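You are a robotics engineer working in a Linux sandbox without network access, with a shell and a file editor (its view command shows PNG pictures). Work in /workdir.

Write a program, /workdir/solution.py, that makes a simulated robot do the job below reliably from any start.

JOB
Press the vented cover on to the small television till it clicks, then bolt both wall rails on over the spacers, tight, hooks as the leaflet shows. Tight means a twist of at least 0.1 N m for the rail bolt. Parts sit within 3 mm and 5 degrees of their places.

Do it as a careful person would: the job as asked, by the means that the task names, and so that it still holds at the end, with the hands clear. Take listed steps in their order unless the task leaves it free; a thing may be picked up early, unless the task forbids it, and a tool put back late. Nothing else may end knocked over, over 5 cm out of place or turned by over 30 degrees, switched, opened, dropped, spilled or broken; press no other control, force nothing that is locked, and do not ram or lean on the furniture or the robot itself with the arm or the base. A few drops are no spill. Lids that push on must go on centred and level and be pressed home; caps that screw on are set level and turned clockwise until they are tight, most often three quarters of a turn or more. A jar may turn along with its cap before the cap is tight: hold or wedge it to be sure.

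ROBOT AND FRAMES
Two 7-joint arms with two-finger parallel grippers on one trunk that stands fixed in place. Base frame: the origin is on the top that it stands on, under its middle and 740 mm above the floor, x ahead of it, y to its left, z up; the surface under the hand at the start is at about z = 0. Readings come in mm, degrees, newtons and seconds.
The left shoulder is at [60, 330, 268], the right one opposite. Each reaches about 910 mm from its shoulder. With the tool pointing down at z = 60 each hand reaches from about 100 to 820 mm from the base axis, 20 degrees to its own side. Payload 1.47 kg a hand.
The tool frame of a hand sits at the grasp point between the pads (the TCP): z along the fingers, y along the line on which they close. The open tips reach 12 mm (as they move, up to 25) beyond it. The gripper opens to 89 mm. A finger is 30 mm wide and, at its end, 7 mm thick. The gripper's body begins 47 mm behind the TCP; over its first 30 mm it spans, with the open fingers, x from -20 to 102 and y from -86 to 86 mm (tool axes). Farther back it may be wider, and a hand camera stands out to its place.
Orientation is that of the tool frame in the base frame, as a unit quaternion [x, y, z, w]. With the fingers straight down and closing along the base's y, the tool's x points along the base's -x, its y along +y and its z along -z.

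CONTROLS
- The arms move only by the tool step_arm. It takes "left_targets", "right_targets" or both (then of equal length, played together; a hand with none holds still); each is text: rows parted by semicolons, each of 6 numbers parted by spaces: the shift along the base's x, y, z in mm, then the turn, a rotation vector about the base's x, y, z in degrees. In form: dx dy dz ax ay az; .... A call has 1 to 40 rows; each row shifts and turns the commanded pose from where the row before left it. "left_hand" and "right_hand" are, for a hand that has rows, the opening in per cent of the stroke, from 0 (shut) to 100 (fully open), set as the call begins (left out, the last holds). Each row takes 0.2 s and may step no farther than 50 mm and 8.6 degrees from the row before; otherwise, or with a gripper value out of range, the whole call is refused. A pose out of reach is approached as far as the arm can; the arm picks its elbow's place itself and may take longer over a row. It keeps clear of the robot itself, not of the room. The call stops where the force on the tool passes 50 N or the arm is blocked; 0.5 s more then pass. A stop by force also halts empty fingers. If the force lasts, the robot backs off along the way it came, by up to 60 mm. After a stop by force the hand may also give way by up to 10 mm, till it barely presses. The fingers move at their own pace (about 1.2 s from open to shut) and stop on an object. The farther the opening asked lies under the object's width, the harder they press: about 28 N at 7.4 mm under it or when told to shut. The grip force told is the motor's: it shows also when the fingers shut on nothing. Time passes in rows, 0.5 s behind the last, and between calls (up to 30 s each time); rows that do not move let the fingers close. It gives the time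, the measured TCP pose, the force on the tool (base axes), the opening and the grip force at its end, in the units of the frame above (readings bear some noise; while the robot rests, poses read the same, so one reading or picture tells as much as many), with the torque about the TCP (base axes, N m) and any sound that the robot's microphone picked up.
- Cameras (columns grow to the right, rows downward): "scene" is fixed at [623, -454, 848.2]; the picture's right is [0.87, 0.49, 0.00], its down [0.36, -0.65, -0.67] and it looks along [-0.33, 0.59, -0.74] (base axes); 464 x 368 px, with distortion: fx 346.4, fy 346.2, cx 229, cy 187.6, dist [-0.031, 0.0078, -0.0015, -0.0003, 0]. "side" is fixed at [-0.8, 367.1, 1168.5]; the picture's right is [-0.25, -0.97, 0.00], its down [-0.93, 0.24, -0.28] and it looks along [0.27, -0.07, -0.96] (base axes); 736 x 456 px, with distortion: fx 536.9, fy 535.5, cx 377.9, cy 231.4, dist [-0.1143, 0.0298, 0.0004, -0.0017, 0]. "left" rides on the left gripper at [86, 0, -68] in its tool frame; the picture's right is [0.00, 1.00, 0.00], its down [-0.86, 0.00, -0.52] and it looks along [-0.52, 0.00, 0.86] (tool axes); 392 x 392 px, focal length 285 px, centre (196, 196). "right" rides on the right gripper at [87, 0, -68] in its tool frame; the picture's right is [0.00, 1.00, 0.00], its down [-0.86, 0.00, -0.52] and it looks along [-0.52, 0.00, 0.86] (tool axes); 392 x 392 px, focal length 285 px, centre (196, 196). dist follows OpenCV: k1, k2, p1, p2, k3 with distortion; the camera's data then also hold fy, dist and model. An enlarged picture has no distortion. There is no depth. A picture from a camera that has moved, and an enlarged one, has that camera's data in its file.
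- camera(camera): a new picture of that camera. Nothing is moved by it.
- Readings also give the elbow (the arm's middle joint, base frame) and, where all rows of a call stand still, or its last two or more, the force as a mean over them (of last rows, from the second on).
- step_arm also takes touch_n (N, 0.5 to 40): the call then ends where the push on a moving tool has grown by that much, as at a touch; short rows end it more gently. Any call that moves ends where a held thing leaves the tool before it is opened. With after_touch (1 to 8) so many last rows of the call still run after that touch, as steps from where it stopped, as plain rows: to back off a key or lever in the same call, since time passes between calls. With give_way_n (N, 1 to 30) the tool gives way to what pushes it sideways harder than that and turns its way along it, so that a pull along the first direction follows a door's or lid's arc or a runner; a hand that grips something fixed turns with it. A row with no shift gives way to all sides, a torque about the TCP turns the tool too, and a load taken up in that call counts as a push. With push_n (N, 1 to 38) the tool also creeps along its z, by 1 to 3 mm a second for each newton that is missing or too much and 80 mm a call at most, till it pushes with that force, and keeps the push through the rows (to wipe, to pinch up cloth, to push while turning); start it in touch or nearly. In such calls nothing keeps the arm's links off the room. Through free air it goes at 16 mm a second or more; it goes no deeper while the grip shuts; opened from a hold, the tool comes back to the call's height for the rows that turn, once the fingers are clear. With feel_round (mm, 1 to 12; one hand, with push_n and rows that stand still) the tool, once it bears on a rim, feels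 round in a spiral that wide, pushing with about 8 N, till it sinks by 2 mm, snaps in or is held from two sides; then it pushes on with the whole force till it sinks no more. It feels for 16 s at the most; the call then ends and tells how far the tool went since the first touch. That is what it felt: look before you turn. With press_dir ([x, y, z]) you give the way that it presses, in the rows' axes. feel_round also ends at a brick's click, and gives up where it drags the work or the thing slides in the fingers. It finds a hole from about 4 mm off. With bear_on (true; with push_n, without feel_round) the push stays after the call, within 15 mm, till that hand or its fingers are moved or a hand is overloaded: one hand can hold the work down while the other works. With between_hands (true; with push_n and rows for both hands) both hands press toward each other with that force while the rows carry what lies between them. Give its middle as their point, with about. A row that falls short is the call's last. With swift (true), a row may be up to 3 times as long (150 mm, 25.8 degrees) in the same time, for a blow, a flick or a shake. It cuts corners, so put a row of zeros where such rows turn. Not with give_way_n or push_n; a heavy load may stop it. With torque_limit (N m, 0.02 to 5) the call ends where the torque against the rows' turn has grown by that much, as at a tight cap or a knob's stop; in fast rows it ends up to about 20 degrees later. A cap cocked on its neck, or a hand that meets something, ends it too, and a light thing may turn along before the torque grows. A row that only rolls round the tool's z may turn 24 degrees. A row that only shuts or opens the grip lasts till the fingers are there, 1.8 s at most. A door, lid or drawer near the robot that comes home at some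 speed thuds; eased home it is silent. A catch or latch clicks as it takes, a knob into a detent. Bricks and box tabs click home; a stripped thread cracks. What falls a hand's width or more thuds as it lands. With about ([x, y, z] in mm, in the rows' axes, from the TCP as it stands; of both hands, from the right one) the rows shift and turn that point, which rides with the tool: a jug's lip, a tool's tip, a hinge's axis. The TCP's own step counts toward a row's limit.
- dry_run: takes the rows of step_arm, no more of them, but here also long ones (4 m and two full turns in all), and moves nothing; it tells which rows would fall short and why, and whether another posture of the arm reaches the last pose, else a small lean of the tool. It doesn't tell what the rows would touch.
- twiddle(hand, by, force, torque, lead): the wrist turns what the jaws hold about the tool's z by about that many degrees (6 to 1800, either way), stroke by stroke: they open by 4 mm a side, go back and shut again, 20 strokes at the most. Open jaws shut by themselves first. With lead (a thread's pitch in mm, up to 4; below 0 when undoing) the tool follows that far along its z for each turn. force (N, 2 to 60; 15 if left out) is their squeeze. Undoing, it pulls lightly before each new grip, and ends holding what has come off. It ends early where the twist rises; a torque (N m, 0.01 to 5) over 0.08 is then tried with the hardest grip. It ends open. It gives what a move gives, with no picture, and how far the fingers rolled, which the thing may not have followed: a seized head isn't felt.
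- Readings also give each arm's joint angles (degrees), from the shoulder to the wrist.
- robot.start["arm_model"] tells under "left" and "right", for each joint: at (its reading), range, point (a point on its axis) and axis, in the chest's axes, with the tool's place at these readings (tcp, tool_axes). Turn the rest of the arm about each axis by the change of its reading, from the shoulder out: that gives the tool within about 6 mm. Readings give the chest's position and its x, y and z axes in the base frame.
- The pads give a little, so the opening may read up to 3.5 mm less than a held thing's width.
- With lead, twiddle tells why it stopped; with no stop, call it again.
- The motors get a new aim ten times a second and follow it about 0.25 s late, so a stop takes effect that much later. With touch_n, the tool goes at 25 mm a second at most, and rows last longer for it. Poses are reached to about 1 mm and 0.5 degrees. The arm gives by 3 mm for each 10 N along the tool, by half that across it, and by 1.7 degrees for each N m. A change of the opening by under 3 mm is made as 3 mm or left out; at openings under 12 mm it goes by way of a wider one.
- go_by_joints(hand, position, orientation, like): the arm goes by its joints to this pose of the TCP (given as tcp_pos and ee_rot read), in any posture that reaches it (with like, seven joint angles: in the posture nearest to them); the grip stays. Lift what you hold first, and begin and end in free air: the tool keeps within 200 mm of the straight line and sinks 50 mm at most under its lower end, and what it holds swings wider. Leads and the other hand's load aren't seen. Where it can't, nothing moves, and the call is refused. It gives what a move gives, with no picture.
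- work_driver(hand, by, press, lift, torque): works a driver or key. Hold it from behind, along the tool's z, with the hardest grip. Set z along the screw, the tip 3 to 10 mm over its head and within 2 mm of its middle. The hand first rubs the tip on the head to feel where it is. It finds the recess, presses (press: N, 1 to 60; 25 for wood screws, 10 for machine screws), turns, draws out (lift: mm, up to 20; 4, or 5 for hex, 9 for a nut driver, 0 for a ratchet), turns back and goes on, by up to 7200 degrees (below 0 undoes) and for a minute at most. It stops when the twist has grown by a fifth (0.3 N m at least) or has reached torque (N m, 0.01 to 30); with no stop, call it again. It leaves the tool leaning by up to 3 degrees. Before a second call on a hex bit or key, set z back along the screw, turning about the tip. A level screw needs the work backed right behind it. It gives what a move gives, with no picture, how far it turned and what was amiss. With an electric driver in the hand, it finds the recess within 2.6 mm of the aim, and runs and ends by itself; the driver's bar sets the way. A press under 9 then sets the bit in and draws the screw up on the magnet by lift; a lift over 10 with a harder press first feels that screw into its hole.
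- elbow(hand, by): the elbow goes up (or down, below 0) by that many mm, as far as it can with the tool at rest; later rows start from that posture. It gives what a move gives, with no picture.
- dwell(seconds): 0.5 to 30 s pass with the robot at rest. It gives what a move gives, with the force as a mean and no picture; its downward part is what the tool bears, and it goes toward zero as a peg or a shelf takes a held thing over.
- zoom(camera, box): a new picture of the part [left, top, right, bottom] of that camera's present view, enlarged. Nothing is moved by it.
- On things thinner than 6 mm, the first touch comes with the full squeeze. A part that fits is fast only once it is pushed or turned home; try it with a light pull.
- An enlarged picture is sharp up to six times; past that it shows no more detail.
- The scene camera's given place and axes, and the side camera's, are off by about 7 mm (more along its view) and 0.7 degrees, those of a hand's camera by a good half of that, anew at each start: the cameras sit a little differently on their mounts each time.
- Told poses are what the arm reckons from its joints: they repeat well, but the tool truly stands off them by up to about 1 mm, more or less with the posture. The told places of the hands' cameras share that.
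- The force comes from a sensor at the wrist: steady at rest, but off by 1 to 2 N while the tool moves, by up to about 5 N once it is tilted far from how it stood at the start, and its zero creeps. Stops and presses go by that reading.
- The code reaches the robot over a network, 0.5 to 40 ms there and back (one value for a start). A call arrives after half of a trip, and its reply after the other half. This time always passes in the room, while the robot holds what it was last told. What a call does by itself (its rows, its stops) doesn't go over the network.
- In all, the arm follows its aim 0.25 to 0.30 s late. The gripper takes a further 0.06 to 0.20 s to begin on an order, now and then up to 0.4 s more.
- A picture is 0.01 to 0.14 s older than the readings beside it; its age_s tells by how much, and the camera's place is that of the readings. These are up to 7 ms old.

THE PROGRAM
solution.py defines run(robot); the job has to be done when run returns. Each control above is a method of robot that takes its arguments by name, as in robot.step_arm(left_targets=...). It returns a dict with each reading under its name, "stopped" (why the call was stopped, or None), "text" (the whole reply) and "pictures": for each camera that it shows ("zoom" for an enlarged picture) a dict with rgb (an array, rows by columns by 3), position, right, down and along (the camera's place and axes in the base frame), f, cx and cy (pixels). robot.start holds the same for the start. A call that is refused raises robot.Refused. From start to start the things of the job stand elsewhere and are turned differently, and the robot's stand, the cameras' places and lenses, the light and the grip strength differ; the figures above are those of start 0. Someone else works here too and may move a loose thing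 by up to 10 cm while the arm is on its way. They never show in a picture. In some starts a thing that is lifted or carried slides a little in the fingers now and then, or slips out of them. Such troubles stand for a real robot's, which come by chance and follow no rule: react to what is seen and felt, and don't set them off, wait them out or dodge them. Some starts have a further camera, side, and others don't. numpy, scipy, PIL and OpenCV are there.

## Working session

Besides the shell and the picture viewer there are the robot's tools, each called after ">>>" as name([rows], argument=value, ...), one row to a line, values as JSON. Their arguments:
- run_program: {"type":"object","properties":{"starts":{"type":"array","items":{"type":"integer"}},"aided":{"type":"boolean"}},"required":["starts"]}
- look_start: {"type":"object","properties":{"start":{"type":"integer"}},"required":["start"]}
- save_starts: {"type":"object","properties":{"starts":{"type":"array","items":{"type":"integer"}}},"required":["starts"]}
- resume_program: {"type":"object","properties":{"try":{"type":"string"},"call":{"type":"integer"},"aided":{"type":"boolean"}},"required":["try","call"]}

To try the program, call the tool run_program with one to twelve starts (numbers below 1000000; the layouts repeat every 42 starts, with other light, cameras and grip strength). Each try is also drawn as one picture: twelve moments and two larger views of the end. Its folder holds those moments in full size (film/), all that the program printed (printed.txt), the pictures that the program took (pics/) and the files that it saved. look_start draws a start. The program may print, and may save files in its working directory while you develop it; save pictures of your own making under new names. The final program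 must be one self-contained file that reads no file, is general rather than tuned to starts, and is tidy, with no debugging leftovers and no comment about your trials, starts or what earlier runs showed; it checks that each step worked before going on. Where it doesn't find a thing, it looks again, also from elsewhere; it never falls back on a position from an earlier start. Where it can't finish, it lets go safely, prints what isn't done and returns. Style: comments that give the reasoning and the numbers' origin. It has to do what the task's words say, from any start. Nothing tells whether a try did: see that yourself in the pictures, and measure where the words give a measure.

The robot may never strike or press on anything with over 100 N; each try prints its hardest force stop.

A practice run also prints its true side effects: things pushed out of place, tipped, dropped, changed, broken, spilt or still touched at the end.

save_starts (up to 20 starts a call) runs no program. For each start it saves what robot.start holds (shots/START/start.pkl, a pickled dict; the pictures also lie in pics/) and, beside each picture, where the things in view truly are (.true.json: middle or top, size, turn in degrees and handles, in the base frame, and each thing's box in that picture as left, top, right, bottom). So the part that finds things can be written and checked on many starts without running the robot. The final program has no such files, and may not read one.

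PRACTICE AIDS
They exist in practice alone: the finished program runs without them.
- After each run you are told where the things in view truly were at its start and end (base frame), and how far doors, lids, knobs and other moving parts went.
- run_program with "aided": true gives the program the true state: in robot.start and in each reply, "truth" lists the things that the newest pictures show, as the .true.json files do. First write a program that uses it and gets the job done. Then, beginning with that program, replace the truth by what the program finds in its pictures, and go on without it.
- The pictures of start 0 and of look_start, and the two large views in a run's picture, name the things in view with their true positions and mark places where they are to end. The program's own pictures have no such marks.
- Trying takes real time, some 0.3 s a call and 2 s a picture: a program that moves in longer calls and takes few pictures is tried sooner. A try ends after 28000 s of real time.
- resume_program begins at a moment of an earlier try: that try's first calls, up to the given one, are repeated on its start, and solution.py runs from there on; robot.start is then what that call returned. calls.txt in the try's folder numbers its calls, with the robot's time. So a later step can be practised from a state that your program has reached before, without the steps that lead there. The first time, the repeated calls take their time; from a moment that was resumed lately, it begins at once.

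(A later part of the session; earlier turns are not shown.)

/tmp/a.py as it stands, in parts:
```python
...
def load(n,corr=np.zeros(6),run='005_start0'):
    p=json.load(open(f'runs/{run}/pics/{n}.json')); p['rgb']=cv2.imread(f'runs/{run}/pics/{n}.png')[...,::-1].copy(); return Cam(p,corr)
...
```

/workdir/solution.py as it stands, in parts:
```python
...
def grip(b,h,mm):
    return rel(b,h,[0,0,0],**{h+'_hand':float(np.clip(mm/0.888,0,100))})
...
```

View /workdir/v/a.png

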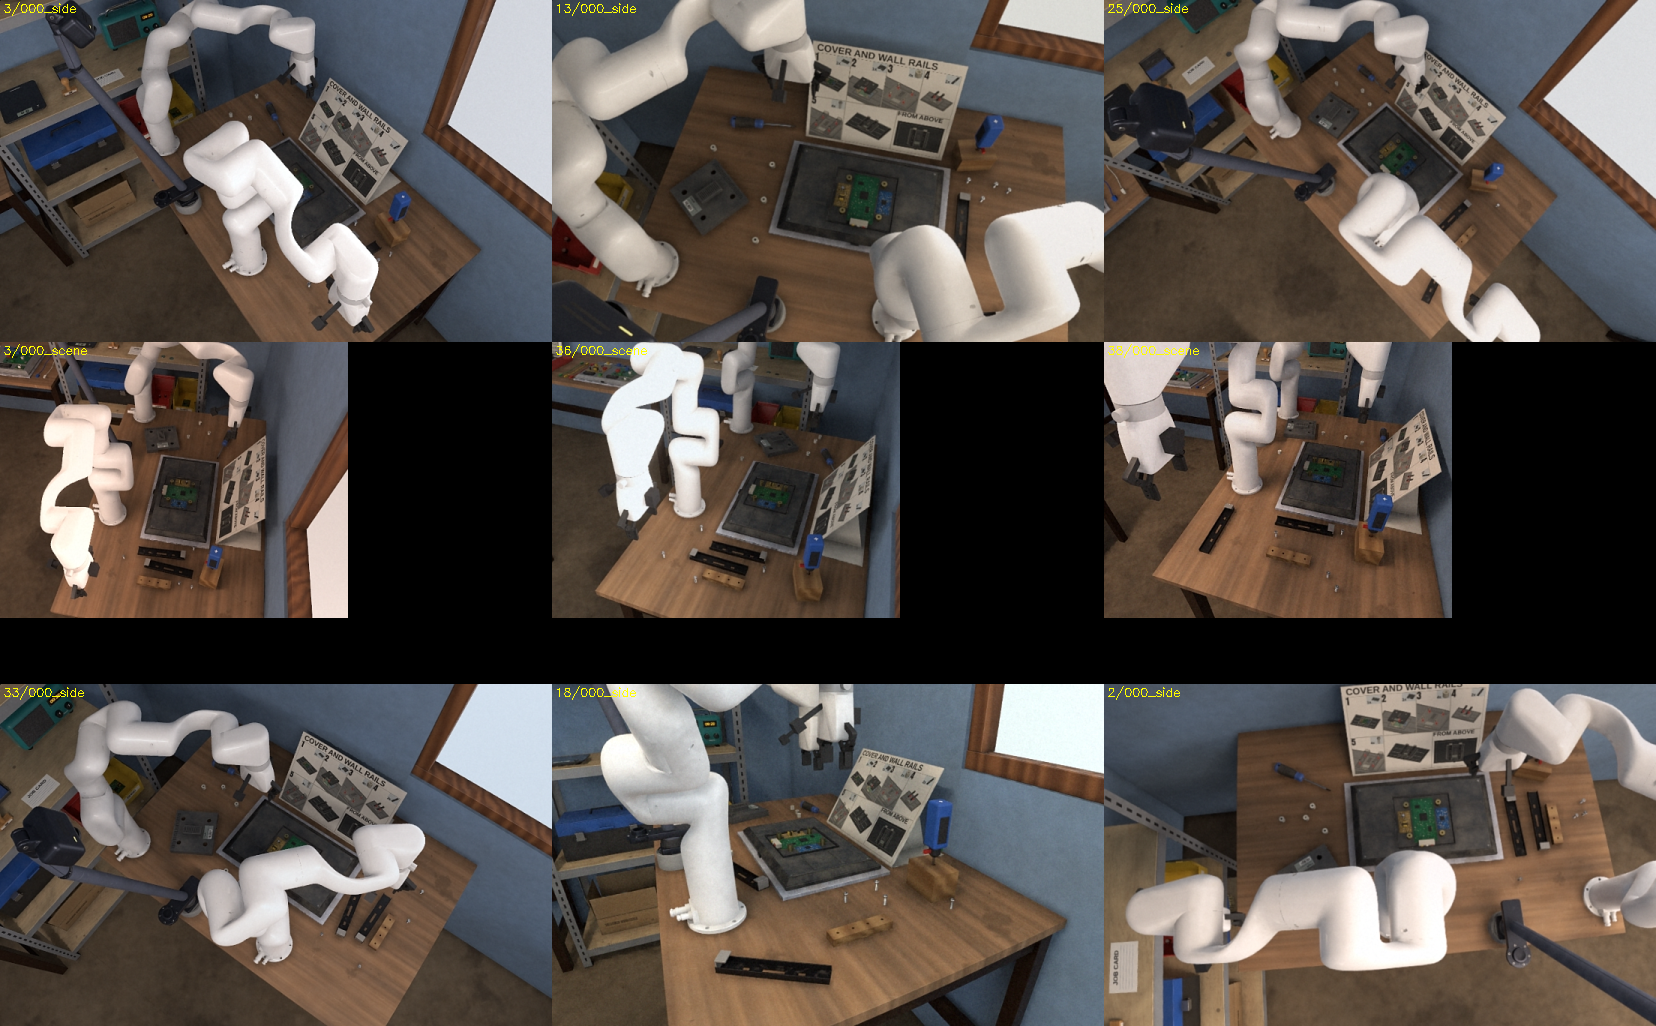

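```bash
cd /workdir
grep -h '^go' runs/010_start0/printed.txt | cut -c1-150 | head -40; echo; cat runs/012_start0/printed.txt | cut -c1-220 | head -40; ls runs/010_start0; head -5 runs/010_start0/calls.txt; ls runs/010_start0/pics | head
```

```text
go left [300 600 250] -> [299.8 600.1 249.3] None [-35.9, -22.2, -11.0, 134.9, -4.6, 67.1, 45.7] [-0.1, -0.4, -0.2] 27.9
go right [330 -80 130] -> [329.7 -79.4 130.1] None [41.1, -11.1, 1.7, 146.3, 0.7, 44.6, -139.6] [0.0, -0.5, 0.1] 52.8
go right [330.  -80.   26.5] -> [329.7 -80.4  26.6] None [40.6, 5.6, 2.1, 150.4, 0.0, 23.9, -139.2] [0.0, -0.3, 0.2] 52.8
go right [330 -80 150] -> [330.3 -80.5 149.9] None [40.0, -13.4, 2.6, 144.8, 1.1, 48.5, -140.0] [0.1, -0.2, -1.6] 33.9
go right [350 260 150] -> [349.1 260.  149.9] None [57.4, 41.9, 10.0, 70.4, -7.2, 68.1, -112.4] [-0.2, -0.1, -1.4] 33.9
go right [350 260 110] -> [349.7 259.8 109.7] None [57.1, 44.2, 10.1, 73.3, -7.8, 63.1, -111.9] [0.2, -0.6, -1.8] 33.9
go right [350 260 150] -> [350.2 260.2 149.8] None [56.7, 42.3, 11.0, 69.9, -7.9, 68.5, -112.0] [0.3, -0.3, 0.1] 43.5
go right [ 477 -190  150] -> [ 476.6 -190.2  149.9] None [19.2, 0.1, -0.6, 130.5, -0.2, 49.4, -161.2] [0.1, -0.3, -0.1] 26.4
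go right [ 477 -190   46] -> [ 476.4 -190.1   45.7] None [23.0, 12.9, -4.3, 135.2, 1.5, 32.0, -162.5] [0.2, -0.4, -0.1] 26.4
go right [ 477 -190  160] -> [ 476.7 -189.8  160.1] None [22.5, -0.8, -3.9, 129.7, -0.3, 51.1, -161.1] [0.2, -0.6, -0.2] 10.8
go right [400 260 160] -> [399.2 259.8 159.9] None [54.5, 48.6, 10.5, 57.2, -8.1, 74.7, -116.6] [0.3, -0.3, -0.2] 10.8
go right [400 260 130] -> [399.1 259.9 129.8] None [54.1, 49.6, 10.6, 60.7, -8.5, 70.5, -116.3] [0.1, -0.2, 0.1] 10.8
go right [169   4 150] -> [168.4   4.3 150.6] None [54.6, -17.5, 17.1, 147.7, 6.9, 49.2, -113.3] [0.1, -0.4, 0.1] 26.4
go right [169   4  46] -> [168.2   4.8  46.1] None [52.9, -0.7, 19.2, 153.3, 0.8, 27.3, -108.5] [0.0, -0.1, 0.3] 26.4
go right [169   4 160] -> [168.6   4.5 160.2] None [53.9, -18.4, 17.7, 146.6, 7.1, 51.4, -113.5] [0.2, -0.3, -0.1] 10.8
go right [300 260 160] -> [299.8 260.4 159.8] None [55.9, 37.7, 17.2, 76.7, -11.3, 67.4, -105.8] [0.2, -0.6, 0.0] 10.5
go right [300 260 130] -> [299.1 260.7 130. ] None [55.8, 39.3, 17.1, 79.1, -12.0, 63.5, -105.3] [0.1, -0.2, 0.0] 10.5
go right [ 400 -100  300] -> [ 399.5 -100.4  300.4] None [29.6, -13.5, 4.0, 119.1, 0.9, 74.3, -117.8] [0.0, -0.5, -0.1] 71.7
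go right [ 620 -105  300] -> [ 619.3 -105.1  300.5] None [24.7, 26.6, -4.1, 69.6, 1.7, 83.9, -130.1] [0.1, -0.5, 0.0] 71.7
go right [ 620 -105  186] -> [ 619.2 -105.1  186.1] None [24.2, 27.7, -2.9, 86.7, 1.4, 65.6, -130.0] [0.0, -0.1, 0.2] 71.7
go right [ 620 -105  300] -> [ 619.  -104.8  300.4] None [23.3, 26.4, -1.9, 69.7, 0.8, 83.8, -129.6] [0.1, -0.4, -2.9] 42.0
go right [400   0 300] -> [ 3.987e+02 -1.000e-01  3.002e+02] None [33.8, -1.5, 10.4, 106.7, 0.1, 74.6, -136.0] [0.0, -0.5, -3.2] 42.0
go right [300 260 300] -> [299.3 259.4 300.5] None [59.3, 37.3, 16.1, 53.7, -9.8, 90.0, -107.8] [0.1, -0.3, -3.3] 42.0
go right [300 260 268] -> [299.3 259.4 268.1] None [58.0, 35.6, 16.5, 62.1, -9.7, 83.4, -107.4] [0.1, -0.3, -3.4] 42.0

go right [ 380 -250  330] -> [ 379.7 -250.1  330. ] None [31.1, -30.2, -12.9, 127.4, -6.5, 82.0, -159.2] [0.2, 0.1, 0.1] 88.8
gj [380, 450, 330] [-15. -51. -10. 151.   5.  51. -25.] 0.0 -> [380.2, 450.2, 330.1] [-14.0, -51.4, -10.9, 151.1, 4.2, 51.1, -24.6] 4.1 None []
gj [380, 450, 330] [-41. -51.   9. 150.  28.  57. -44.] 0.0 -> [380.3, 450.3, 330.3] [-40.0, -50.7, 8.3, 149.9, 27.7, 56.4, -43.6] 1.3 None []
gj [380, 450, 330] [-35. -38.  36. 140. -31.  70. -84.] 0.0 -> [380.1, 450.2, 330.2] [-32.5, -36.8, 34.0, 140.3, -32.5, 71.1, -82.6] 1.9 None []
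gj [380, 350, 430] [-69.  -5.  91.  97. -38. 127. -52.] 0.0 -> [380.1, 349.6, 430.7] [-68.2, -5.8, 89.2, 97.1, -37.8, 126.8, -52.3] 1.9 None []
gj [450, 300, 400] [-24.  19.  16.  72.  26. 131.  42.] 0.0 -> [450.2, 300.4, 399.5] [-24.1, 19.2, 15.8, 72.2, 25.8, 130.7, 42.1] 2.7 None []
gj [350, 100, 300] [ -8.   1.  30. 107.  25. 103.  40.] 0.0 -> [349.7, 100.2, 299.8] [-6.5, 1.2, 27.7, 107.2, 25.2, 102.7, 40.2] 1.5 None []
gj [330, 100, 300] [  4. -29.  30. 128.  14.  78. -13.] 0.0 -> [329.9, 100.2, 300.3] [3.2, -28.7, 30.0, 128.1, 14.0, 77.7, -13.2] 1.8 None []
-25 -180 130 [-55. -58.   0. 174.   0.  89.  -0.] 0.0
-25 -180 130 [-52. -58.  -3. 174.  -2.  89.   2.] 0.0
-25 -180 130 [-84. -65.  32. 173.  20.  94. -24.] 0.0
-25 -180 60 [-55. -46.   0. 178.   0.  69.  -0.] 38.4
-25 -180 60 [-55. -46.  -0. 178.  -0.  69.   0.] 38.4
-25 -180 60 [-84. -54.  44. 178.  32.  76. -24.] 21.0
-35 -180 130 [-55. -42.   0. 169.   0.  88.  -0.] 0.0
-35 -180 130 [-50. -42.  -4. 169.  -2.  88.   2.] 0.0
-35 -180 130 [-90. -50.  38. 168.  18.  92. -23.] 0.0
-35 -180 60 [-55. -27.   0. 174.   0.  67.  -0.] 0.0
-35 -180 60 [-54. -27.  -1. 174.  -0.  67.   0.] 0.0
-35 -180 60 [-93. -35.  47. 173.  23.  72. -20.] 0.0
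-45 -180 130 [-55. -27.   0. 164.   0.  89.  -0.] 0.0
-45 -180 130 [-50. -27.  -5. 164.  -1.  89.   2.] 0.0
-45 -180 130 [-97. -37.  45. 163.  15.  92. -20.] 0.0
-45 -180 60 [-55. -12.   0. 167.   0.  70.  -0.] 0.0
-45 -180 60 [-53. -12.  -1. 167.  -0.  70.   0.] 0.0
-45 -180 60 [-105.  -20.   56.  167.   15.   72.  -14.] 0.0
30 -20 130 [-94. -76.  55. 170.  30. 101. 128.] 0.0
30 -20 130 [-25.  -4. -16. 154. 172. -60.  -3.] 16.7
30 -20 130 [-102.  -88.   62.  168.   35.  109.  117.] 0.0
30 -20 60 [-92. -63.  69. 175.  43.  85. 134.] 0.0
30 -20 60 [-52.  11.  12. 154. 172. -45.   1.] 4.8
30 -20 60 [-97. -75.  76. 174.  50.  94. 126.] 0.0
40 -20 130 [-103.  -70.   66.  164.   30.  102.  127.] 0.0
40 -20 130 [-44.   7.   4. 149. 172. -64.  -2.] 18.1
40 -20 130 [-109.  -83.   71.  163.   34.  109.  117.] 0.0
40 -20 60 [-106.  -59.   81.  168.   41.   87.  132.] 0.0
40 -20 60 [-49.  22.   9. 148. 172. -51.   3.] 0.2
40 -20 60 [-108.  -71.   85.  167.   47.   95.  124.] 0.0
gj [250, 560, 200] [-53. -24.   2. 143.   2.  71.   3.] 0.0 -> [248.6, 560.5, 200.3] [-51.6, -23.8, 0.5, 143.2, 0.9, 70.6, 3.0] 2.0 None []
gj [140, 440, 130] [-55. -27.   0. 160.   0.  82.   0.] 0.0 -> [140.5, 440.5, 130.5] [-52.1, -27.3, -2.3, 160.1, -0.5, 82.2, 0.9] 1.9 None []
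calls.txt
film
film.png
log.pkl
pics
printed.txt
solution.py
1 2.2 s step_arm
2 4.2 s step_arm
3 5.5 s step_arm
4 6.5 s step_arm
5 7.5 s step_arm
120_left.json
120_left.png
125_zoom.json
125_zoom.png
131_zoom.json
131_zoom.png
132_right.json
132_right.png
134_zoom.json
134_zoom.png
```

```bash
cd /workdir; df -h . /tmp | cat; du -sh runs shots pics; cat runs/010_start0/pics/125_zoom.json; echo; sed -n 118,127p runs/010_start0/calls.txt; python3 -V; python3 -c "
import scipy,numpy;print(scipy.__version__,numpy.__version__)"; cat shots/0/pics/*side.true.json | head -c 1500; which gcc flake8 pyflakes black; python3 -c "import pyflakes" 
```

```text
Filesystem      Size  Used Avail Use% Mounted on
/dev/vda        252G  1.7G   80G   3% /
/dev/vda        252G  1.7G   80G   3% /
103M	runs
168M	shots
4.0K	pics
{"position": [242.5, -83.8, 94.5], "right": [-0.0338, 0.9995, 0.0052], "down": [0.8562, 0.0262, 0.5161], "along": [0.5156, 0.0219, -0.8565], "f": 284.6, "cx": 196.0, "cy": 196.0, "age_s": 0.108}
118 130.5 s step_arm
119 132.1 s step_arm
120 132.1 s zoom
121 133.5 s step_arm
122 133.5 s zoom
123 135.1 s step_arm
124 138.3 s step_arm
125 139.4 s step_arm
126 139.5 s zoom
127 139.5 s camera
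Python 3.13.15
1.16.1 2.3.5
{"time_s": 0.0, "things": [{"name": "rail spacer", "centre": [448.0, 501.0, 7.0], "size": [16.0, 16.0, 14.0], "yaw": 147.0, "tilt": 0, "foot_top_z": [0.0, 14.0]}, {"name": "rail spacer", "centre": [109.0, 399.0, 7.0], "size": [16.0, 16.0, 14.0], "yaw": 117.0, "tilt": 0, "foot_top_z": [0.0, 14.0]}, {"name": "rail spacer", "centre": [419.0, 715.0, 7.0], "size": [16.0, 16.0, 14.0], "yaw": -97.0, "tilt": 0, "foot_top_z": [0.0, 14.0], "box": [185, 236, 193, 244]}, {"name": "rail spacer", "centre": [370.0, 727.0, 7.0], "size": [16.0, 16.0, 14.0], "yaw": -1.0, "tilt": 0, "foot_top_z": [0.0, 14.0], "box": [182, 258, 192, 265]}, {"name": "short wall rail", "centre": [330.0, -80.0, 13.0], "size": [34.0, 200.0, 26.0], "yaw": -88.0, "tilt": 0, "foot_top_z": [0.0, 26.0], "box": [510, 155, 554, 238]}, {"name": "short wall rail", "centre": [283.0, -153.0, 13.0], "size": [34.0, 200.0, 26.0], "yaw": -103.0, "tilt": 0, "foot_top_z": [0.0, 26.0], "box": [554, 164, 581, 249]}, {"name": "vented cover", "centre": [309.0, 559.0, 19.0], "size": [170.0, 160.0, 39.0], "yaw": 98.0, "tilt": 0, "foot_top_z": [0.0, 39.0], "box": [216, 241, 313, 318]}, {"name": "rail bolt", "centre": [227.0, -310.0, 13.0], "size": [11.0, 11.0, 26.0], "yaw": 180.0, "tilt": 0, "foot_top_z": [0.0, 26.0], "box": [633, 208, 641, 215]}, {"name": "rail bolt", "centre": [169.0, 4.0, 13.0], "size": [11.0, 11.0, 26.0], "yaw": 62.0, "tilt": 0, "foot_top_z": [0.0, 26.0], "box": [517, 265, 524, 271]}, {"name": "rail bolt", "centre": [4which: no gcc in (/usr/local/sbin:/usr/local/bin:/usr/sbin:/usr/bin:/sbin:/bin)
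which: no flake8 in (/usr/local/sbin:/usr/local/bin:/usr/sbin:/usr/bin:/sbin:/bin)
which: no pyflakes in (/usr/local/sbin:/usr/local/bin:/usr/sbin:/usr/bin:/sbin:/bin)
which: no black in (/usr/local/sbin:/usr/local/bin:/usr/sbin:/usr/bin:/sbin:/bin)
Traceback (most recent call last):
  File "<string>", line 1, in <module>
    import pyflakes
ModuleNotFoundError: No module named 'pyflakes'
```

```bash
mkdir -p /workdir/src && cd /workdir/src && cat > p0_head.py <<'E'
"""Fit the vented cover, four spacers, two wall rails and four bolts to a small television.

The order is the leaflet's: cover (pressed till it snaps), spacers, rails with their hooks toward
the top of the set, bolts, and last the electric driver, which then goes back into its block.

All is found with the two hand cameras, which are first calibrated on the television's four brass
bosses. Each part is measured before it is gripped, again in the fingers, and again where it ends.

Units are mm, degrees and newtons. Sizes of parts and furniture were measured in camera pictures;
those of the hand and its limits come from the robot's description.
"""
from dataclasses import dataclass, field

import cv2
import numpy as np
from scipy import ndimage
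from scipy.optimize import least_squares
from scipy.sparse.csgraph import dijkstra
from scipy.spatial.transform import Rotation


class Trouble(Exception):
    """A step did not work; the caller may try it another way."""


E
cat > p1_geom.py <<'E'
# ------------------------------------------------------------------------------------ geometry

UP = np.array([0.0, 0.0, 1.0])


def norm(v):
    return np.linalg.norm(v, axis=-1)


def wrap(degrees, period=360.0):
    return (degrees + period / 2) % period - period / 2


def bearing(v):
    return np.degrees(np.arctan2(v[..., 1], v[..., 0]))


def spin(axis, degrees):
    """Rotation matrices about a unit axis, one for each angle."""
    k = np.cross(np.eye(3), axis)
    a = np.radians(np.asarray(degrees, float))[..., None, None]
    return np.eye(3) + np.sin(a) * k + (1 - np.cos(a)) * (k @ k)


def down(yaw, pitch=0.0):
    """Tool axes with the fingers down and the camera looking toward `yaw`.

    The fingers always close level. A positive pitch raises the camera over them.
    """
    return spin(UP, yaw) @ spin([0, 1, 0], pitch) @ np.diag([-1.0, 1.0, -1.0])


def grid(*axes):
    """All combinations of the given values, one column for each axis."""
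    return [a.ravel() for a in np.meshgrid(*axes, indexing="ij")]


@dataclass
class Pose:
    p: np.ndarray
    R: np.ndarray = field(default_factory=lambda: np.eye(3))

    def __post_init__(self):
        self.p = np.array(self.p, float)

    def __call__(self, points):
        return np.asarray(points, float) @ self.R.T + self.p

    def __mul__(self, other):
        return Pose(self(other.p), self.R @ other.R)

    def inverse(self):
        return Pose(-self.p @ self.R, self.R.T)

    def shifted(self, by):
        return Pose(self.p + by, self.R)

    @property
    def yaw(self):
        return float(bearing(self.R[:, 0]))

    @property
    def tilt(self):
        return float(np.degrees(np.arccos(min(1.0, self.R[2, 2]))))


def level(x, y, z=0.0, yaw=0.0):
    return Pose([x, y, z], spin(UP, yaw))


def turn_between(start, end):
    """The rotation vector, in degrees, that takes one set of axes to another."""
    return Rotation.from_matrix(end @ start.T).as_rotvec(degrees=True)


# ---------------------------------------------------------------------------- arm and hand model

STROKE = 88.8
CAMERA_PLACE = np.array([86.7, 0.0, -68.2])
CAMERA_AXES = np.array([[0, 1, 0], [-0.856, 0, -0.517], [-0.517, 0, 0.856]]).T
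WRIST_REACH = 645.0     # shoulder to wrist is 649 with the elbow straight, where control is poor
JOINT_MARGIN = 4.0


def finger_reach(opening):
    """How far the tips stand beyond the TCP: 12 open, 25 shut, as they swing on 55 mm links."""
    return np.sqrt(55.0**2 - (35.5 - (STROKE - opening) / 2) ** 2) - 30.0


def hand_balls(opening):
    """The hand as balls (x, y, z, radius) in the tool frame; the first 32 are the fingers."""
    tip, half = finger_reach(opening), opening / 2
    balls = [(x, s * (half + 3.5), tip - back, 3.5)
             for s in (-1, 1) for back in (3.5, 10) for x in np.linspace(-11.5, 11.5, 5)]
    balls += [(x, s * (half + 6), tip - back, 6.5)
              for s in (-1, 1) for back in (19, 31) for x in (-9, 0, 9)]
    for s in (-1, 1):
        balls += [(0, s * (half + 10), tip - 48, 16), (0, s * (half + 22), -48, 20),
                  (0, s * 18, -85, 40), (0, s * 18, -120, 40)]
    balls += [(-25, 0, -105, 28), (*CAMERA_PLACE, 24), (58, 0, -100, 20),
              (0, 0, -170, 50), (0, 0, -215, 55)]
    return np.array(balls)


class Chain:
    """Kinematics of one arm, for many postures at once."""

    def __init__(self, start, side):
        model = start["arm_model"][side]
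        chest = Pose(start["chest position"], np.array(start["chest axes"]).T)
        self.zero = np.array(model["at"])
        self.low, self.high = np.array(model["range"]).T
        self.points = chest(model["point"])
        self.axes = np.array(model["axis"]) @ chest.R.T
        self.axes /= norm(self.axes)[:, None]
        self.tool = chest * Pose(model["tcp"], np.array(model["tool_axes"]).T)
        self.shoulder = self.points[1]

    def forward(self, q):
        """Tool places and axes, and each joint's point and axis."""
        q = np.atleast_2d(q)
        R, t = np.tile(np.eye(3), (len(q), 1, 1)), np.zeros((len(q), 3))
        points, axes = [], []
        for i in range(7):
            points.append(R @ self.points[i] + t)
            axes.append(R @ self.axes[i])
            R = R @ spin(self.axes[i], q[:, i] - self.zero[i])
            t = points[i] - R @ self.points[i]
        return R @ self.tool.p + t, R @ self.tool.R, np.stack(points, 1), np.stack(axes, 1)

    def pose(self, q):
        p, R, _, _ = self.forward(q)
        return Pose(p[0], R[0])

    def solve(self, p, R, q, rounds=25):
        """Damped least squares from q, the way the arm's own controller moves; (q, reached)."""
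        q = np.array(np.atleast_2d(q))
        low, high = self.low + JOINT_MARGIN, self.high - JOINT_MARGIN
        free = np.ones_like(q)
        for _ in range(rounds):
            tcp, axes, points, joints = self.forward(q)
            # 200 mm for a radian weighs a turn like the shift that it gives the wrist.
            miss = np.c_[p - tcp, 100 * np.cross(axes, R, axis=-2).sum(-1)]
            if norm(miss).max() < 0.05:
                break
            J = np.concatenate([np.cross(joints, tcp[:, None] - points), 200 * joints], -1)
            push = np.linalg.solve((J * free[..., None]).mT @ J + 60 * np.eye(6), miss[..., None])
            wish = np.degrees(J @ push)[..., 0]
            step = wish * free
            q = np.clip(q + step * (20 / np.maximum(20, abs(step).max(1)))[:, None], low, high)
            free = np.where((q <= low) & (wish < 0) | (q >= high) & (wish > 0), 0.0, 1.0)
        facing = (axes * R).sum((-1, -2)) > 2.9
        return q, (norm(miss) < 0.5) & facing & (norm(points[:, 4] - self.shoulder) < WRIST_REACH)

    def postures(self, p, R, swivel=0.0):
        """Solve from a plain elbow-up posture that faces each target, the elbow swung aside."""
        q = np.tile([0.0, -10.0, swivel, 120.0, 0.0, 70.0, 0.0], (len(p), 1))
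        wrist = p - 150 * R[..., 2]
        ahead = self.forward(q[0])[0][0] - self.shoulder
        q[:, 0] = wrap(bearing(wrist - self.shoulder) - bearing(ahead)) * self.axes[0, 2]
        _, axes, _, joints = self.forward(q)
        roll = np.arctan2((np.cross(axes[..., 1], R[..., 1]) * joints[:, 6]).sum(-1),
                          (axes[..., 1] * R[..., 1]).sum(-1))
        q[:, 6] = np.degrees(roll)
        return self.solve(p, R, q)

    def strain(self, q):
        """A cost that grows near the joints' ends, with a twisted arm and at full stretch."""
        room = np.minimum(q - self.low, self.high - q)
        stretch = norm(self.forward(q)[2][:, 4] - self.shoulder)
        return ((np.maximum(0, 18 - room) ** 2).sum(-1) / 100 + abs(q[:, [2, 4]]).sum(-1) / 80
                + np.maximum(0, stretch - WRIST_REACH + 30) / 15)

    def balls(self, q, hand):
        """Centres and radii of the balls that stand for the hand and, last six, the links."""
        tcp, axes, points, _ = self.forward(q)
        shoulder, elbow, wrist = points[:, 1], points[:, 3], points[:, 4]
        links = [(2 * shoulder + elbow) / 3, (shoulder + 2 * elbow) / 3, elbow,
                 (2 * elbow + wrist) / 3, (elbow + 2 * wrist) / 3, wrist]
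        centres = np.concatenate([hand[:, :3] @ axes.mT + tcp[:, None], np.stack(links, 1)], 1)
        return centres, np.r_[hand[:, 3], 80, 80, 115, 75, 70, 90]


def prism(centre, yaw, half_x, half_y, top, rounding=0.0):
    """An obstacle that stands on the table: a box, or with `rounding` a cylinder."""
    return [centre[0], centre[1], yaw, half_x, half_y, rounding, top]


def prism_gaps(points, prisms):
    """The distance from each point to the nearest prism, negative inside."""
    x, y, yaw, half_x, half_y, rounding, top = np.array(prisms, np.float32).T
    px, py, pz = np.moveaxis(points.astype(np.float32), -1, 0)[..., None]
    c, s = np.cos(np.radians(yaw)), np.sin(np.radians(yaw))
    u = abs((px - x) * c + (py - y) * s) - half_x
    v = abs((py - y) * c - (px - x) * s) - half_y
    aside = np.hypot(np.maximum(u, 0), np.maximum(v, 0)) + np.minimum(np.maximum(u, v), 0) - rounding
    above = pz - top
    outside = np.hypot(np.maximum(aside, 0), np.maximum(above, 0))
    return (outside + np.minimum(np.maximum(aside, above), 0)).min(-1)


def ball_gaps(points, balls):
    return (norm(points[..., None, :] - balls[:, :3]) - balls[:, 3]).min(-1)


E
```

```text
(no output)
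```

```bash
cd /workdir; python3 - <<'E'
import pickle,numpy as np
from scipy.spatial.transform import Rotation as Rot
M=[];A=[];F=[]
for s in range(42):
    st=pickle.load(open(f'shots/{s}/start.pkl','rb'))
    for h in('left','right'):
        p=st['pictures'][h];R=Rot.from_quat(st[h+'_ee_rot']).as_matrix()
        M.append(R.T@(np.array(p['position'])-st[h+'_tcp_pos']));A.append(np.r_[R.T@p['along'],R.T@p['right']]);F.append([p['f'],p['cx'],p['cy'],*p['rgb'].shape])
for X in(M,A,F): print(np.mean(X,0).round(4),np.std(X,0).round(4))
print(st['pictures']['left'].keys())
print(np.std([pickle.load(open(f'shots/{s}/start.pkl','rb'))['arm_model']['left']['point'][0] for s in range(42)],0))
E
cat > src/p2_arm.py <<'E'
# ----------------------------------------------------------------------------------- the things

# Each kind as prisms (x, y, half length, half width, rounding, top) in its own frame, whose origin
# is the middle of its underside. x runs from the cover's label to its vents and to a rail's hook.
SHAPES = {
    "cover": [(0, 0, 80, 85, 0, 23), (5, 0, 35, 18, 0, 39)],
    "spacer": [(0, 0, 0, 0, 8, 14)],
    "rail": [(0, 0, 100, 17, 0, 12), (90, 0, 10, 15, 0, 26)],
    "bolt": [(0, 0, 0, 0, 5.5, 26)],
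    "driver": [(0, 0, 21, 21, 0, 220), (0, 0, 32, 8, 0, 112)],
    "tool block": [(0, 0, 53, 35, 0, 70)],
}
BOSS_TOP = 55.0
BOSSES = np.array([[-50, -50, 0], [50, -50, 0], [-50, 50, 0], [50, 50, 0]], float)
TRANSIT_GAP = 20.0


@dataclass(eq=False)
class Thing:
    kind: str
    pose: Pose
    shape: list = None
    fitted: bool = False

    def __post_init__(self):
        self.shape = self.shape or SHAPES[self.kind]

    def prisms(self):
        return [prism(self.pose([x, y, 0]), self.pose.yaw, a, b, self.pose.p[2] + top, rounding)
                for x, y, a, b, rounding, top in self.shape]

    def corners(self):
        """Points round its outline, in its own frame."""
        return np.array([(x + i * (a + rounding), y + j * (b + rounding), z)
                         for x, y, a, b, rounding, top in self.shape for z in (0, top)
                         for i in np.linspace(-1, 1, 5 if a > 40 else 2)
                         for j in np.linspace(-1, 1, 5 if b > 40 else 2)])


class Room:
    """What the arms have to keep clear of."""

    def __init__(self):
        self.tv = None      # on the table under the middle of the bosses, x toward the set's top
        self.things = []
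        # The mast between the arms leans back from a clamp at the origin and carries a camera.
        self.mast = np.array([(-0.25 * (z - 120), 0, z, 25) for z in range(120, 760, 40)]
                             + [(-150, 0, 800, 110)])

    def furniture(self):
        prisms = [prism((0, 0), 0, 0, 0, 130, 50)]
        if self.tv is None:     # the driver or the leaflet could be anywhere ahead
            return prisms + [prism((600, 0), 0, 200, 900, 270)]
        # (x, y, half depth, half width, top) from the set: itself on its mat, the leaflet leaning
        # back in four steps, the wall behind the bench and the shelf to its left.
        boxes = [(7, 0, 148, 230, 37), (0, 0, 85, 90, BOSS_TOP)]
        boxes += [(210 + 48 * i, 0, 26, 215, 67 * (i + 1)) for i in range(4)]
        boxes += [(500, 0, 100, 2000, 2000), (-400, 940, 410, 250, 2000)]
        return prisms + [prism(self.tv([x, y, 0]), self.tv.yaw, a, b, top) for x, y, a, b, top in boxes]

    def prisms(self, ignore=()):
        return self.furniture() + [p for t in self.things if t not in ignore for p in t.prisms()]


# ------------------------------------------------------------------------------------- the arms

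class Link:
    """Passes calls to the robot and keeps its newest readings."""

    def __init__(self, robot):
        self.robot = robot
        self.readings = dict(robot.start)

    def __call__(self, control, **arguments):
        try:
            reply = getattr(self.robot, control)(**arguments)
        except self.robot.Refused as refusal:
            raise Trouble(f"{control} was refused: {refusal}") from refusal
        self.readings.update(reply)
        return reply


class Arm:
    def __init__(self, link, side, room):
        self.link, self.side, self.room = link, side, room
        self.chain = Chain(link.robot.start, side)
        self.base = self.chain.shoulder * [1, 1, 0]
        self.other = None
        self.aim = self.pose            # the commanded pose, from which rows count
        self.camera_error = np.zeros(6)
        self.calibrated = False
        self.held = None                # the thing in the fingers
        self.grip = None                # and its pose in the tool frame
        self.parked = False

    def read(self, name):
        return np.array(self.link.readings[f"{self.side}_{name}"], float)

    @property
    def pose(self):
        return Pose(self.read("tcp_pos"), Rotation.from_quat(self.read("ee_rot")).as_matrix())

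    @property
    def q(self):
        return self.read("joint angles")

    @property
    def opening(self):
        return float(self.read("opening"))

    # Clearance and routes

    def column(self):
        return [prism(self.base, 0, 0, 0, 14, 64), prism(self.base, 0, 0, 0, 230, 47)]

    def body(self):
        """The whole arm as balls, where it is now."""
        centres, radii = self.chain.balls(self.q, hand_balls(self.opening)[32:])
        return np.r_[np.c_[centres[0], radii], [(*self.chain.shoulder, 110)]]

    def gaps(self, q, opening=None, ignore=(), loaded=True, with_other=True):
        """For each posture the least gap between arm, hand or load and anything else."""
        hand = hand_balls(self.opening if opening is None else opening)
        if loaded and self.held:
            corners = self.grip(self.held.corners())
            hand = np.r_[hand, np.c_[corners, np.zeros(len(corners))]]
        centres, radii = self.chain.balls(q, hand)
        prisms = self.room.prisms([self.held, *ignore]) + self.other.column()
        gap = prism_gaps(centres, prisms)
        far = np.r_[self.room.mast, self.other.body()] if with_other else self.room.mast
        gap[:, 32:] = np.minimum(gap[:, 32:], ball_gaps(centres[:, 32:], far))
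        gap[:, 32:] = np.minimum(gap[:, 32:], centres[:, 32:, 2])
        own = np.minimum(prism_gaps(centres[:, :-6], self.column()),
                         norm(centres[:, :-6] - self.chain.shoulder) - 80)
        gap[:, :-6] = np.minimum(gap[:, :-6], own)
        return (gap - radii).min(1)

    def postures(self, p, R, swivels=(0, -50, 50), **clearance):
        """The best posture for each pose and its cost, which is infinite where there is none."""
        best, costs = np.zeros((len(p), 7)), np.full(len(p), np.inf)
        for swivel in swivels:
            todo = np.flatnonzero(costs > 1.0)
            if not len(todo):
                break
            q, reached = self.chain.postures(p[todo], R[todo], swivel)
            todo, q = todo[reached], q[reached]
            if len(todo):
                gap = self.gaps(q, with_other=False, **clearance)
                cost = np.where(gap > 6, self.chain.strain(q) + np.maximum(0, 30 - gap) / 10, np.inf)
                better = cost < costs[todo]
                best[todo[better]], costs[todo[better]] = q[better], cost[better]
        return best, costs

    def is_free(self, start, end, need):
        steps = int(abs(end - start).max() / 2.5) + 2
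        return self.gaps(np.linspace(start, end, steps)).min() >= need

    def route(self, goal):
        """Postures that lead to `goal`, by way of raised ones where the straight way is not free."""
        ends = np.array([self.q, goal])
        needs = np.minimum(TRANSIT_GAP, self.gaps(ends) - 2)
        if self.is_free(*ends, needs.min()):
            return [goal]
        tcp, axes, _, _ = self.chain.forward(ends)
        end, rise, pull = grid([0, 1], [50, 120, 220], [0, 0.3, -0.4])
        raised = tcp[end] + rise[:, None] * UP + pull[:, None] * (self.base - tcp[end]) * [1, 1, 0]
        near, near_ok = self.chain.solve(raised, axes[end], ends[end])
        share, j2, j4 = grid(np.linspace(0, 1, 4), [-45, -20, 5], [100, 125, 145])
        between = ends[0] + share[:, None] * (ends[1] - ends[0])
        between[:, 1:6] = np.c_[j2, 0 * j2, j4, 0 * j2, 180 - j4 - j2]   # fingers down
        nodes = np.r_[near[near_ok], between]
        nodes = np.r_[ends, nodes[self.gaps(nodes) > TRANSIT_GAP]]
        needs = np.r_[needs, np.full(len(nodes) - 2, TRANSIT_GAP)]
        lengths = norm((nodes[:, None] - nodes) * [1, 1.5, 1, 1, 0.6, 0.6, 0.2]) + 20
        lengths[0, 1] = lengths[1, 0] = np.inf
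        free = set()
        for _ in range(300):
            distance, before = dijkstra(lengths, indices=1, return_predecessors=True)
            if np.isinf(distance[0]):
                break
            path = [0]
            while path[-1] != 1:
                path.append(before[path[-1]])
            for a, b in zip(path, path[1:]):
                if (a, b) not in free and not self.is_free(nodes[a], nodes[b], min(needs[[a, b]])):
                    lengths[a, b] = lengths[b, a] = np.inf
                    break
                free.add((a, b))
            else:
                return list(nodes[path[1:]])
        raise Trouble(f"the {self.side} arm has no free way")

    # Moves

    def travel(self, goal):
        """Go to a posture through free air, in pieces short enough to stay on the checked line."""
        self.parked = False
        for waypoint in self.route(goal):
            pieces = int(abs(waypoint - self.q)[:6].max() / 60) + 1
            for q in np.linspace(self.q, waypoint, pieces + 1)[1:]:
                pose = self.chain.pose(q)
                reply = self.link("go_by_joints", hand=self.side, position=pose.p.tolist(), like=q.tolist(),
                                  orientation=Rotation.from_matrix(pose.R).as_quat().tolist())
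                self.aim = self.pose if reply["stopped"] else pose
                if reply["stopped"]:
                    raise Trouble(f"the {self.side} arm was stopped: {reply['stopped']}")

    def step(self, rows, opening=None, **options):
        """Play rows of step_arm and keep track of the commanded pose."""
        self.parked = False
        options[f"{self.side}_targets"] = ";".join(" ".join(f"{v:.3f}" for v in row) for row in rows)
        if opening is not None:
            options[f"{self.side}_hand"] = float(np.clip(100 * opening / STROKE, 0, 100))
        reply = self.link("step_arm", **options)
        total = np.sum(rows, 0)
        self.aim = Pose(self.aim.p + total[:3], Rotation.from_rotvec(total[3:], degrees=True).as_matrix() @ self.aim.R)
        if reply["stopped"] or "push_n" in options or norm(self.aim.p - self.pose.p) > 15:
            self.aim = self.pose
        return reply

    def move(self, target, stride=35.0, **options):
        """Go straight to a pose, by `stride` mm a row at most, and come to rest there."""
        whole = np.r_[target.p - self.aim.p, turn_between(self.aim.R, target.R)]
        count = int(min(38, max(norm(whole[:3]) / stride, norm(whole[3:]) / 8) + 1))
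        return self.step([whole / count] * count + [np.zeros(6)], **options)

    def set_opening(self, opening):
        return self.step([np.zeros(6)], opening)

    def park(self):
        """Fold the arm up high, turned as far from the middle of the bench as the shelf allows."""
        if self.parked:
            return
        turns = np.array([75.0, 50, 25, 0]) * np.sign(self.base[1])
        if self.room.tv is None and self.side == "left":
            turns = turns[-1:]      # the shelf's place is not known yet
        q, costs = self.postures(self.base + spin(UP, turns) @ [250, 0, 450], down(turns + 180), [0])
        self.travel(q[np.argmin(costs - abs(turns) / 100)])
        self.parked = True

    # Pictures

    def camera(self, tool=None):
        """The camera's pose (x right, y down, z along its view) for a tool pose."""
        error = Pose(self.camera_error[:3], Rotation.from_rotvec(self.camera_error[3:], degrees=True).as_matrix())
        return (tool or self.pose) * Pose(CAMERA_PLACE, CAMERA_AXES) * error

    def picture(self, box):
        data = self.link("zoom", camera=self.side, box=[int(v) for v in box])["pictures"]["zoom"]
        # The picture's axes are told to more digits than the tool's quaternion.
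        u, _, vt = np.linalg.svd(np.array([data["right"], data["down"], data["along"]]).T @ CAMERA_AXES.T)
        tool = Pose(self.read("tcp_pos"), u @ vt)
        return Shot(data["rgb"], data["f"], np.array([data["cx"], data["cy"]]) - 0.5, tool, self.camera(tool))

    def look(self, target, width):
        """An enlarged picture of about `width` mm round a point."""
        x, y, depth = self.camera().inverse()(target)
        half = int(np.clip(FOCAL * width / depth / 2, 33, PICTURE / 2))     # sharp up to six times
        corner = np.clip(np.round(FOCAL * np.array([x, y]) / depth + PICTURE / 2 - half), 0, PICTURE - 2 * half)
        return self.picture([*corner, *(corner + 2 * half)])

    def panorama(self):
        """The whole view at twice the resolution, put together from its quarters."""
        half = PICTURE // 2
        quarters = [[self.picture([x, y, x + half, y + half]) for x in (0, half)] for y in (0, half)]
        whole = quarters[0][0]
        whole.rgb = np.vstack([np.hstack([shot.rgb for shot in row]) for row in quarters])
        return whole


def viewpoints(target, distance, yaw, pitch):
    """Tool places and axes from which the camera looks at a point."""
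    R = down(yaw, pitch)
    return target - R @ CAMERA_PLACE - (R @ CAMERA_AXES[:, 2]) * np.asarray(distance)[..., None], R


E
cat > src/p3_vis.py <<'E'
# --------------------------------------------------------------------------------------- vision

PICTURE = 392
FOCAL = 284.6


@dataclass
class Shot:
    rgb: np.ndarray
    f: float
    centre: np.ndarray
    tool: Pose
    camera: Pose

    def project(self, points):
        v = (points - self.camera.p) @ self.camera.R
        return self.f * v[..., :2] / np.maximum(v[..., 2:], 1e-3) + self.centre

    def on_plane(self, pixels, z):
        """Where the rays through these pixels meet the level plane at height z."""
        flat = (np.asarray(pixels, float) - self.centre) / self.f
        rays = np.concatenate([flat, np.ones_like(flat[..., :1])], -1) @ self.camera.R.T
        return self.camera.p + rays * ((z - self.camera.p[2]) / np.minimum(rays[..., 2:], -1e-3))


E
cat > src/dev.py <<'E'


# ===== development only: record every call for offline replay
import pickle, time, traceback
class Rec:
    def __init__(s, robot):
        s._r = robot; s.start = robot.start; s.Refused = robot.Refused; s.log = []
    def __getattr__(s, name):
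        def call(**kw):
            try:
                r = getattr(s._r, name)(**kw)
            except s._r.Refused as e:
                s.log.append((name, kw, str(e))); raise
            keep = dict(r); keep['pictures'] = {k: dict(p, rgb=cv2.imencode('.png', p['rgb'])[1]) for k, p in r.get('pictures', {}).items()}
            s.log.append((name, kw, keep))
            return r
        return call
_run = run
def run(robot):
    rec = Rec(robot); t0 = time.process_time()
    try:
        _run(rec)
    except Exception:
        print(traceback.format_exc()[-1500:])
    finally:
        pickle.dump((robot.start, rec.log), open('rec.pkl', 'wb'))
        print('calls', len(rec.log), 'cpu', round(time.process_time() - t0))
E
cat > src/x_collect.py <<'E'
def run(robot):
    link=Link(robot); room=Room()
    arms=[Arm(link,s,room) for s in('left','right')]
    L,Rr=arms; L.other=Rr; Rr.other=L
    for a in arms:
        if a.pose.p[2]<330: a.move(a.pose.shifted((330-a.pose.p[2])*UP))
    L.park()
    def view(a,target,dist,yaws,pitches,w=0.02):
        y,p=grid(yaws,pitches)
        P,R=viewpoints(np.array(target,float),dist,y,p)
        q,c=a.postures(P,R)
        c=c+abs(p-pitches[0])*w+abs(wrap(y-yaws[0]))/100
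        if np.isinf(c.min()): print('no view',a.side,target,yaws[0],pitches[0]); return False
        a.other.park(); a.travel(q[c.argmin()]); return True
    az=lambda a,t: float(bearing(np.array(t,float)-a.base))
    view(Rr,[350,0,0],640,az(Rr,[350,0,0])+np.array([180,150,210]),[31,20])
    Rr.picture([0,0,392,392])
    r=link('zoom',camera='right',box=[0,0,392,392]); print(list(r.keys()))
    tv=[t for t in r['truth'] if t['name']=='small television'][0]['centre']
    room.tv=level(tv[0]-7,tv[1]); L.parked=False
    top=room.tv([0,0,55])
    for a in (Rr,L):
        for rel,pitch,dist in[(-30,25,240),(-90,0,200),(-130,20,260),(-180,-12,200),(-230,20,200),(-270,-5,260),(-330,15,200)]:
            if view(a,top,dist,[az(a,top)+rel],[pitch,pitch/2,0]):
                link('dwell',seconds=0.5); a.look(top,170)
        sgn=1 if a is L else -1
        for x,y in((190,390),(470,390),(140,60)):
            t=[x,tv[1]+sgn*y,0]
            if view(a,t,420,az(a,t)+np.array([180,150,210,120,240,90,270,45,-45]),[31,20,10,0],0.05): a.panorama()
E
cat > build.sh <<'E'
#!/bin/bash
# build.sh [extra files]: concatenates the parts into solution.py
cd /workdir/src; cat p0_head.py p1_geom.py p2_arm.py p3_vis.py "$@" > ../solution.py; cd ..; python3 -c "import solution" && wc -l solution.py
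E
chmod +x build.sh; ./build.sh x_collect.py dev.py; python3 - <<'E'
import pickle,time,numpy as np
from solution import *
class R: pass
r=R(); r.start=pickle.load(open('shots/3/start.pkl','rb'))
link=Link(r); room=Room(); L,Rr=[Arm(link,s,room) for s in('left','right')]; L.other=Rr;Rr.other=L
for a in(L,Rr):
    print(a.chain.pose(a.q).p-a.pose.p,turn_between(a.chain.pose(a.q).R,a.pose.R),a.gaps(a.q))
    print(a.chain.pose(np.array([0,-20,0,125,0,180-125+20,0.])).R.round(2),a.chain.pose(np.array([0,-20,0,125,0,180-125+20,0.])).p)
room.tv=level(350,-190)
y,p=grid(np.arange(0,360,30),[0,31]);P,Rm=viewpoints(np.array([350,-190,55.]),220,y,p)
for a in(L,Rr):
    t=time.time();q,c=a.postures(P,Rm);print(time.time()-t,c.round(1));print(q[np.isfinite(c)][:4].round())
E
```

```text
[ 8.65674e+01 -3.37000e-02 -6.79964e+01] [0.571  0.4791 0.4611]
[-5.17e-01 -1.00e-04  8.56e-01 -1.00e-04  1.00e+00  0.00e+00] [0.001  0.001  0.0006 0.0011 0.     0.0011]
[284.6 196.  196.  392.  392.    3. ] [0. 0. 0. 0. 0. 0.]
dict_keys(['position', 'right', 'down', 'along', 'f', 'cx', 'cy', 'age_s', 'rgb'])
[0. 0. 0.]
587 solution.py
[ 0.14702485 -0.24411755  0.39638349] [-0.04506055  0.12416849  0.06119845] [6.06234741]
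[[ 1. -0. -0.]
 [-0. -1.  0.]
 [-0. -0. -1.]] [436.02343023 329.89288692 300.54412969]
[-0.60626837 -0.18326221  0.37898095] [ 0.11525209 -0.04030715  0.07242257] [208.16860962]
[[ 1. -0.  0.]
 [-0. -1. -0.]
 [ 0.  0. -1.]] [ 436.04634651 -330.04735431  300.57119162]
0.032683372497558594 [0.  1.7 0.  0.4 0.  0.5 0.  0.5 0.  0.  0.  0.5 0.  0.5 0.  0.4 0.  2.
 0.  inf 1.2 inf 0.  inf]
[[  63.   24.    0.   94.   -0.   62. -117.]
 [  48.   55.    1.   46.   22.  100. -131.]
 [  63.   27.    0.   90.   -0.   64.  -87.]
 [  47.   33.   -1.   84.   32.   74. -116.]]
0.025527238845825195 [0.  1.  0.8 2.3 0.  0.4 0.  0.3 0.  0.5 0.  0.5 0.  2.4 0.  3.6 0.  1.6
 0.  0.5 0.  0.4 0.  0.3]
[[  28.  -31.   -0.  155.   -0.   57. -152.]
 [  19.    7.   -2.  118.    9.   85. -166.]
 [ -13.  -39.   36.  154.   25.   62.  154.]
 [  77.   14.  -53.  115.    7.   87.  169.]]
```

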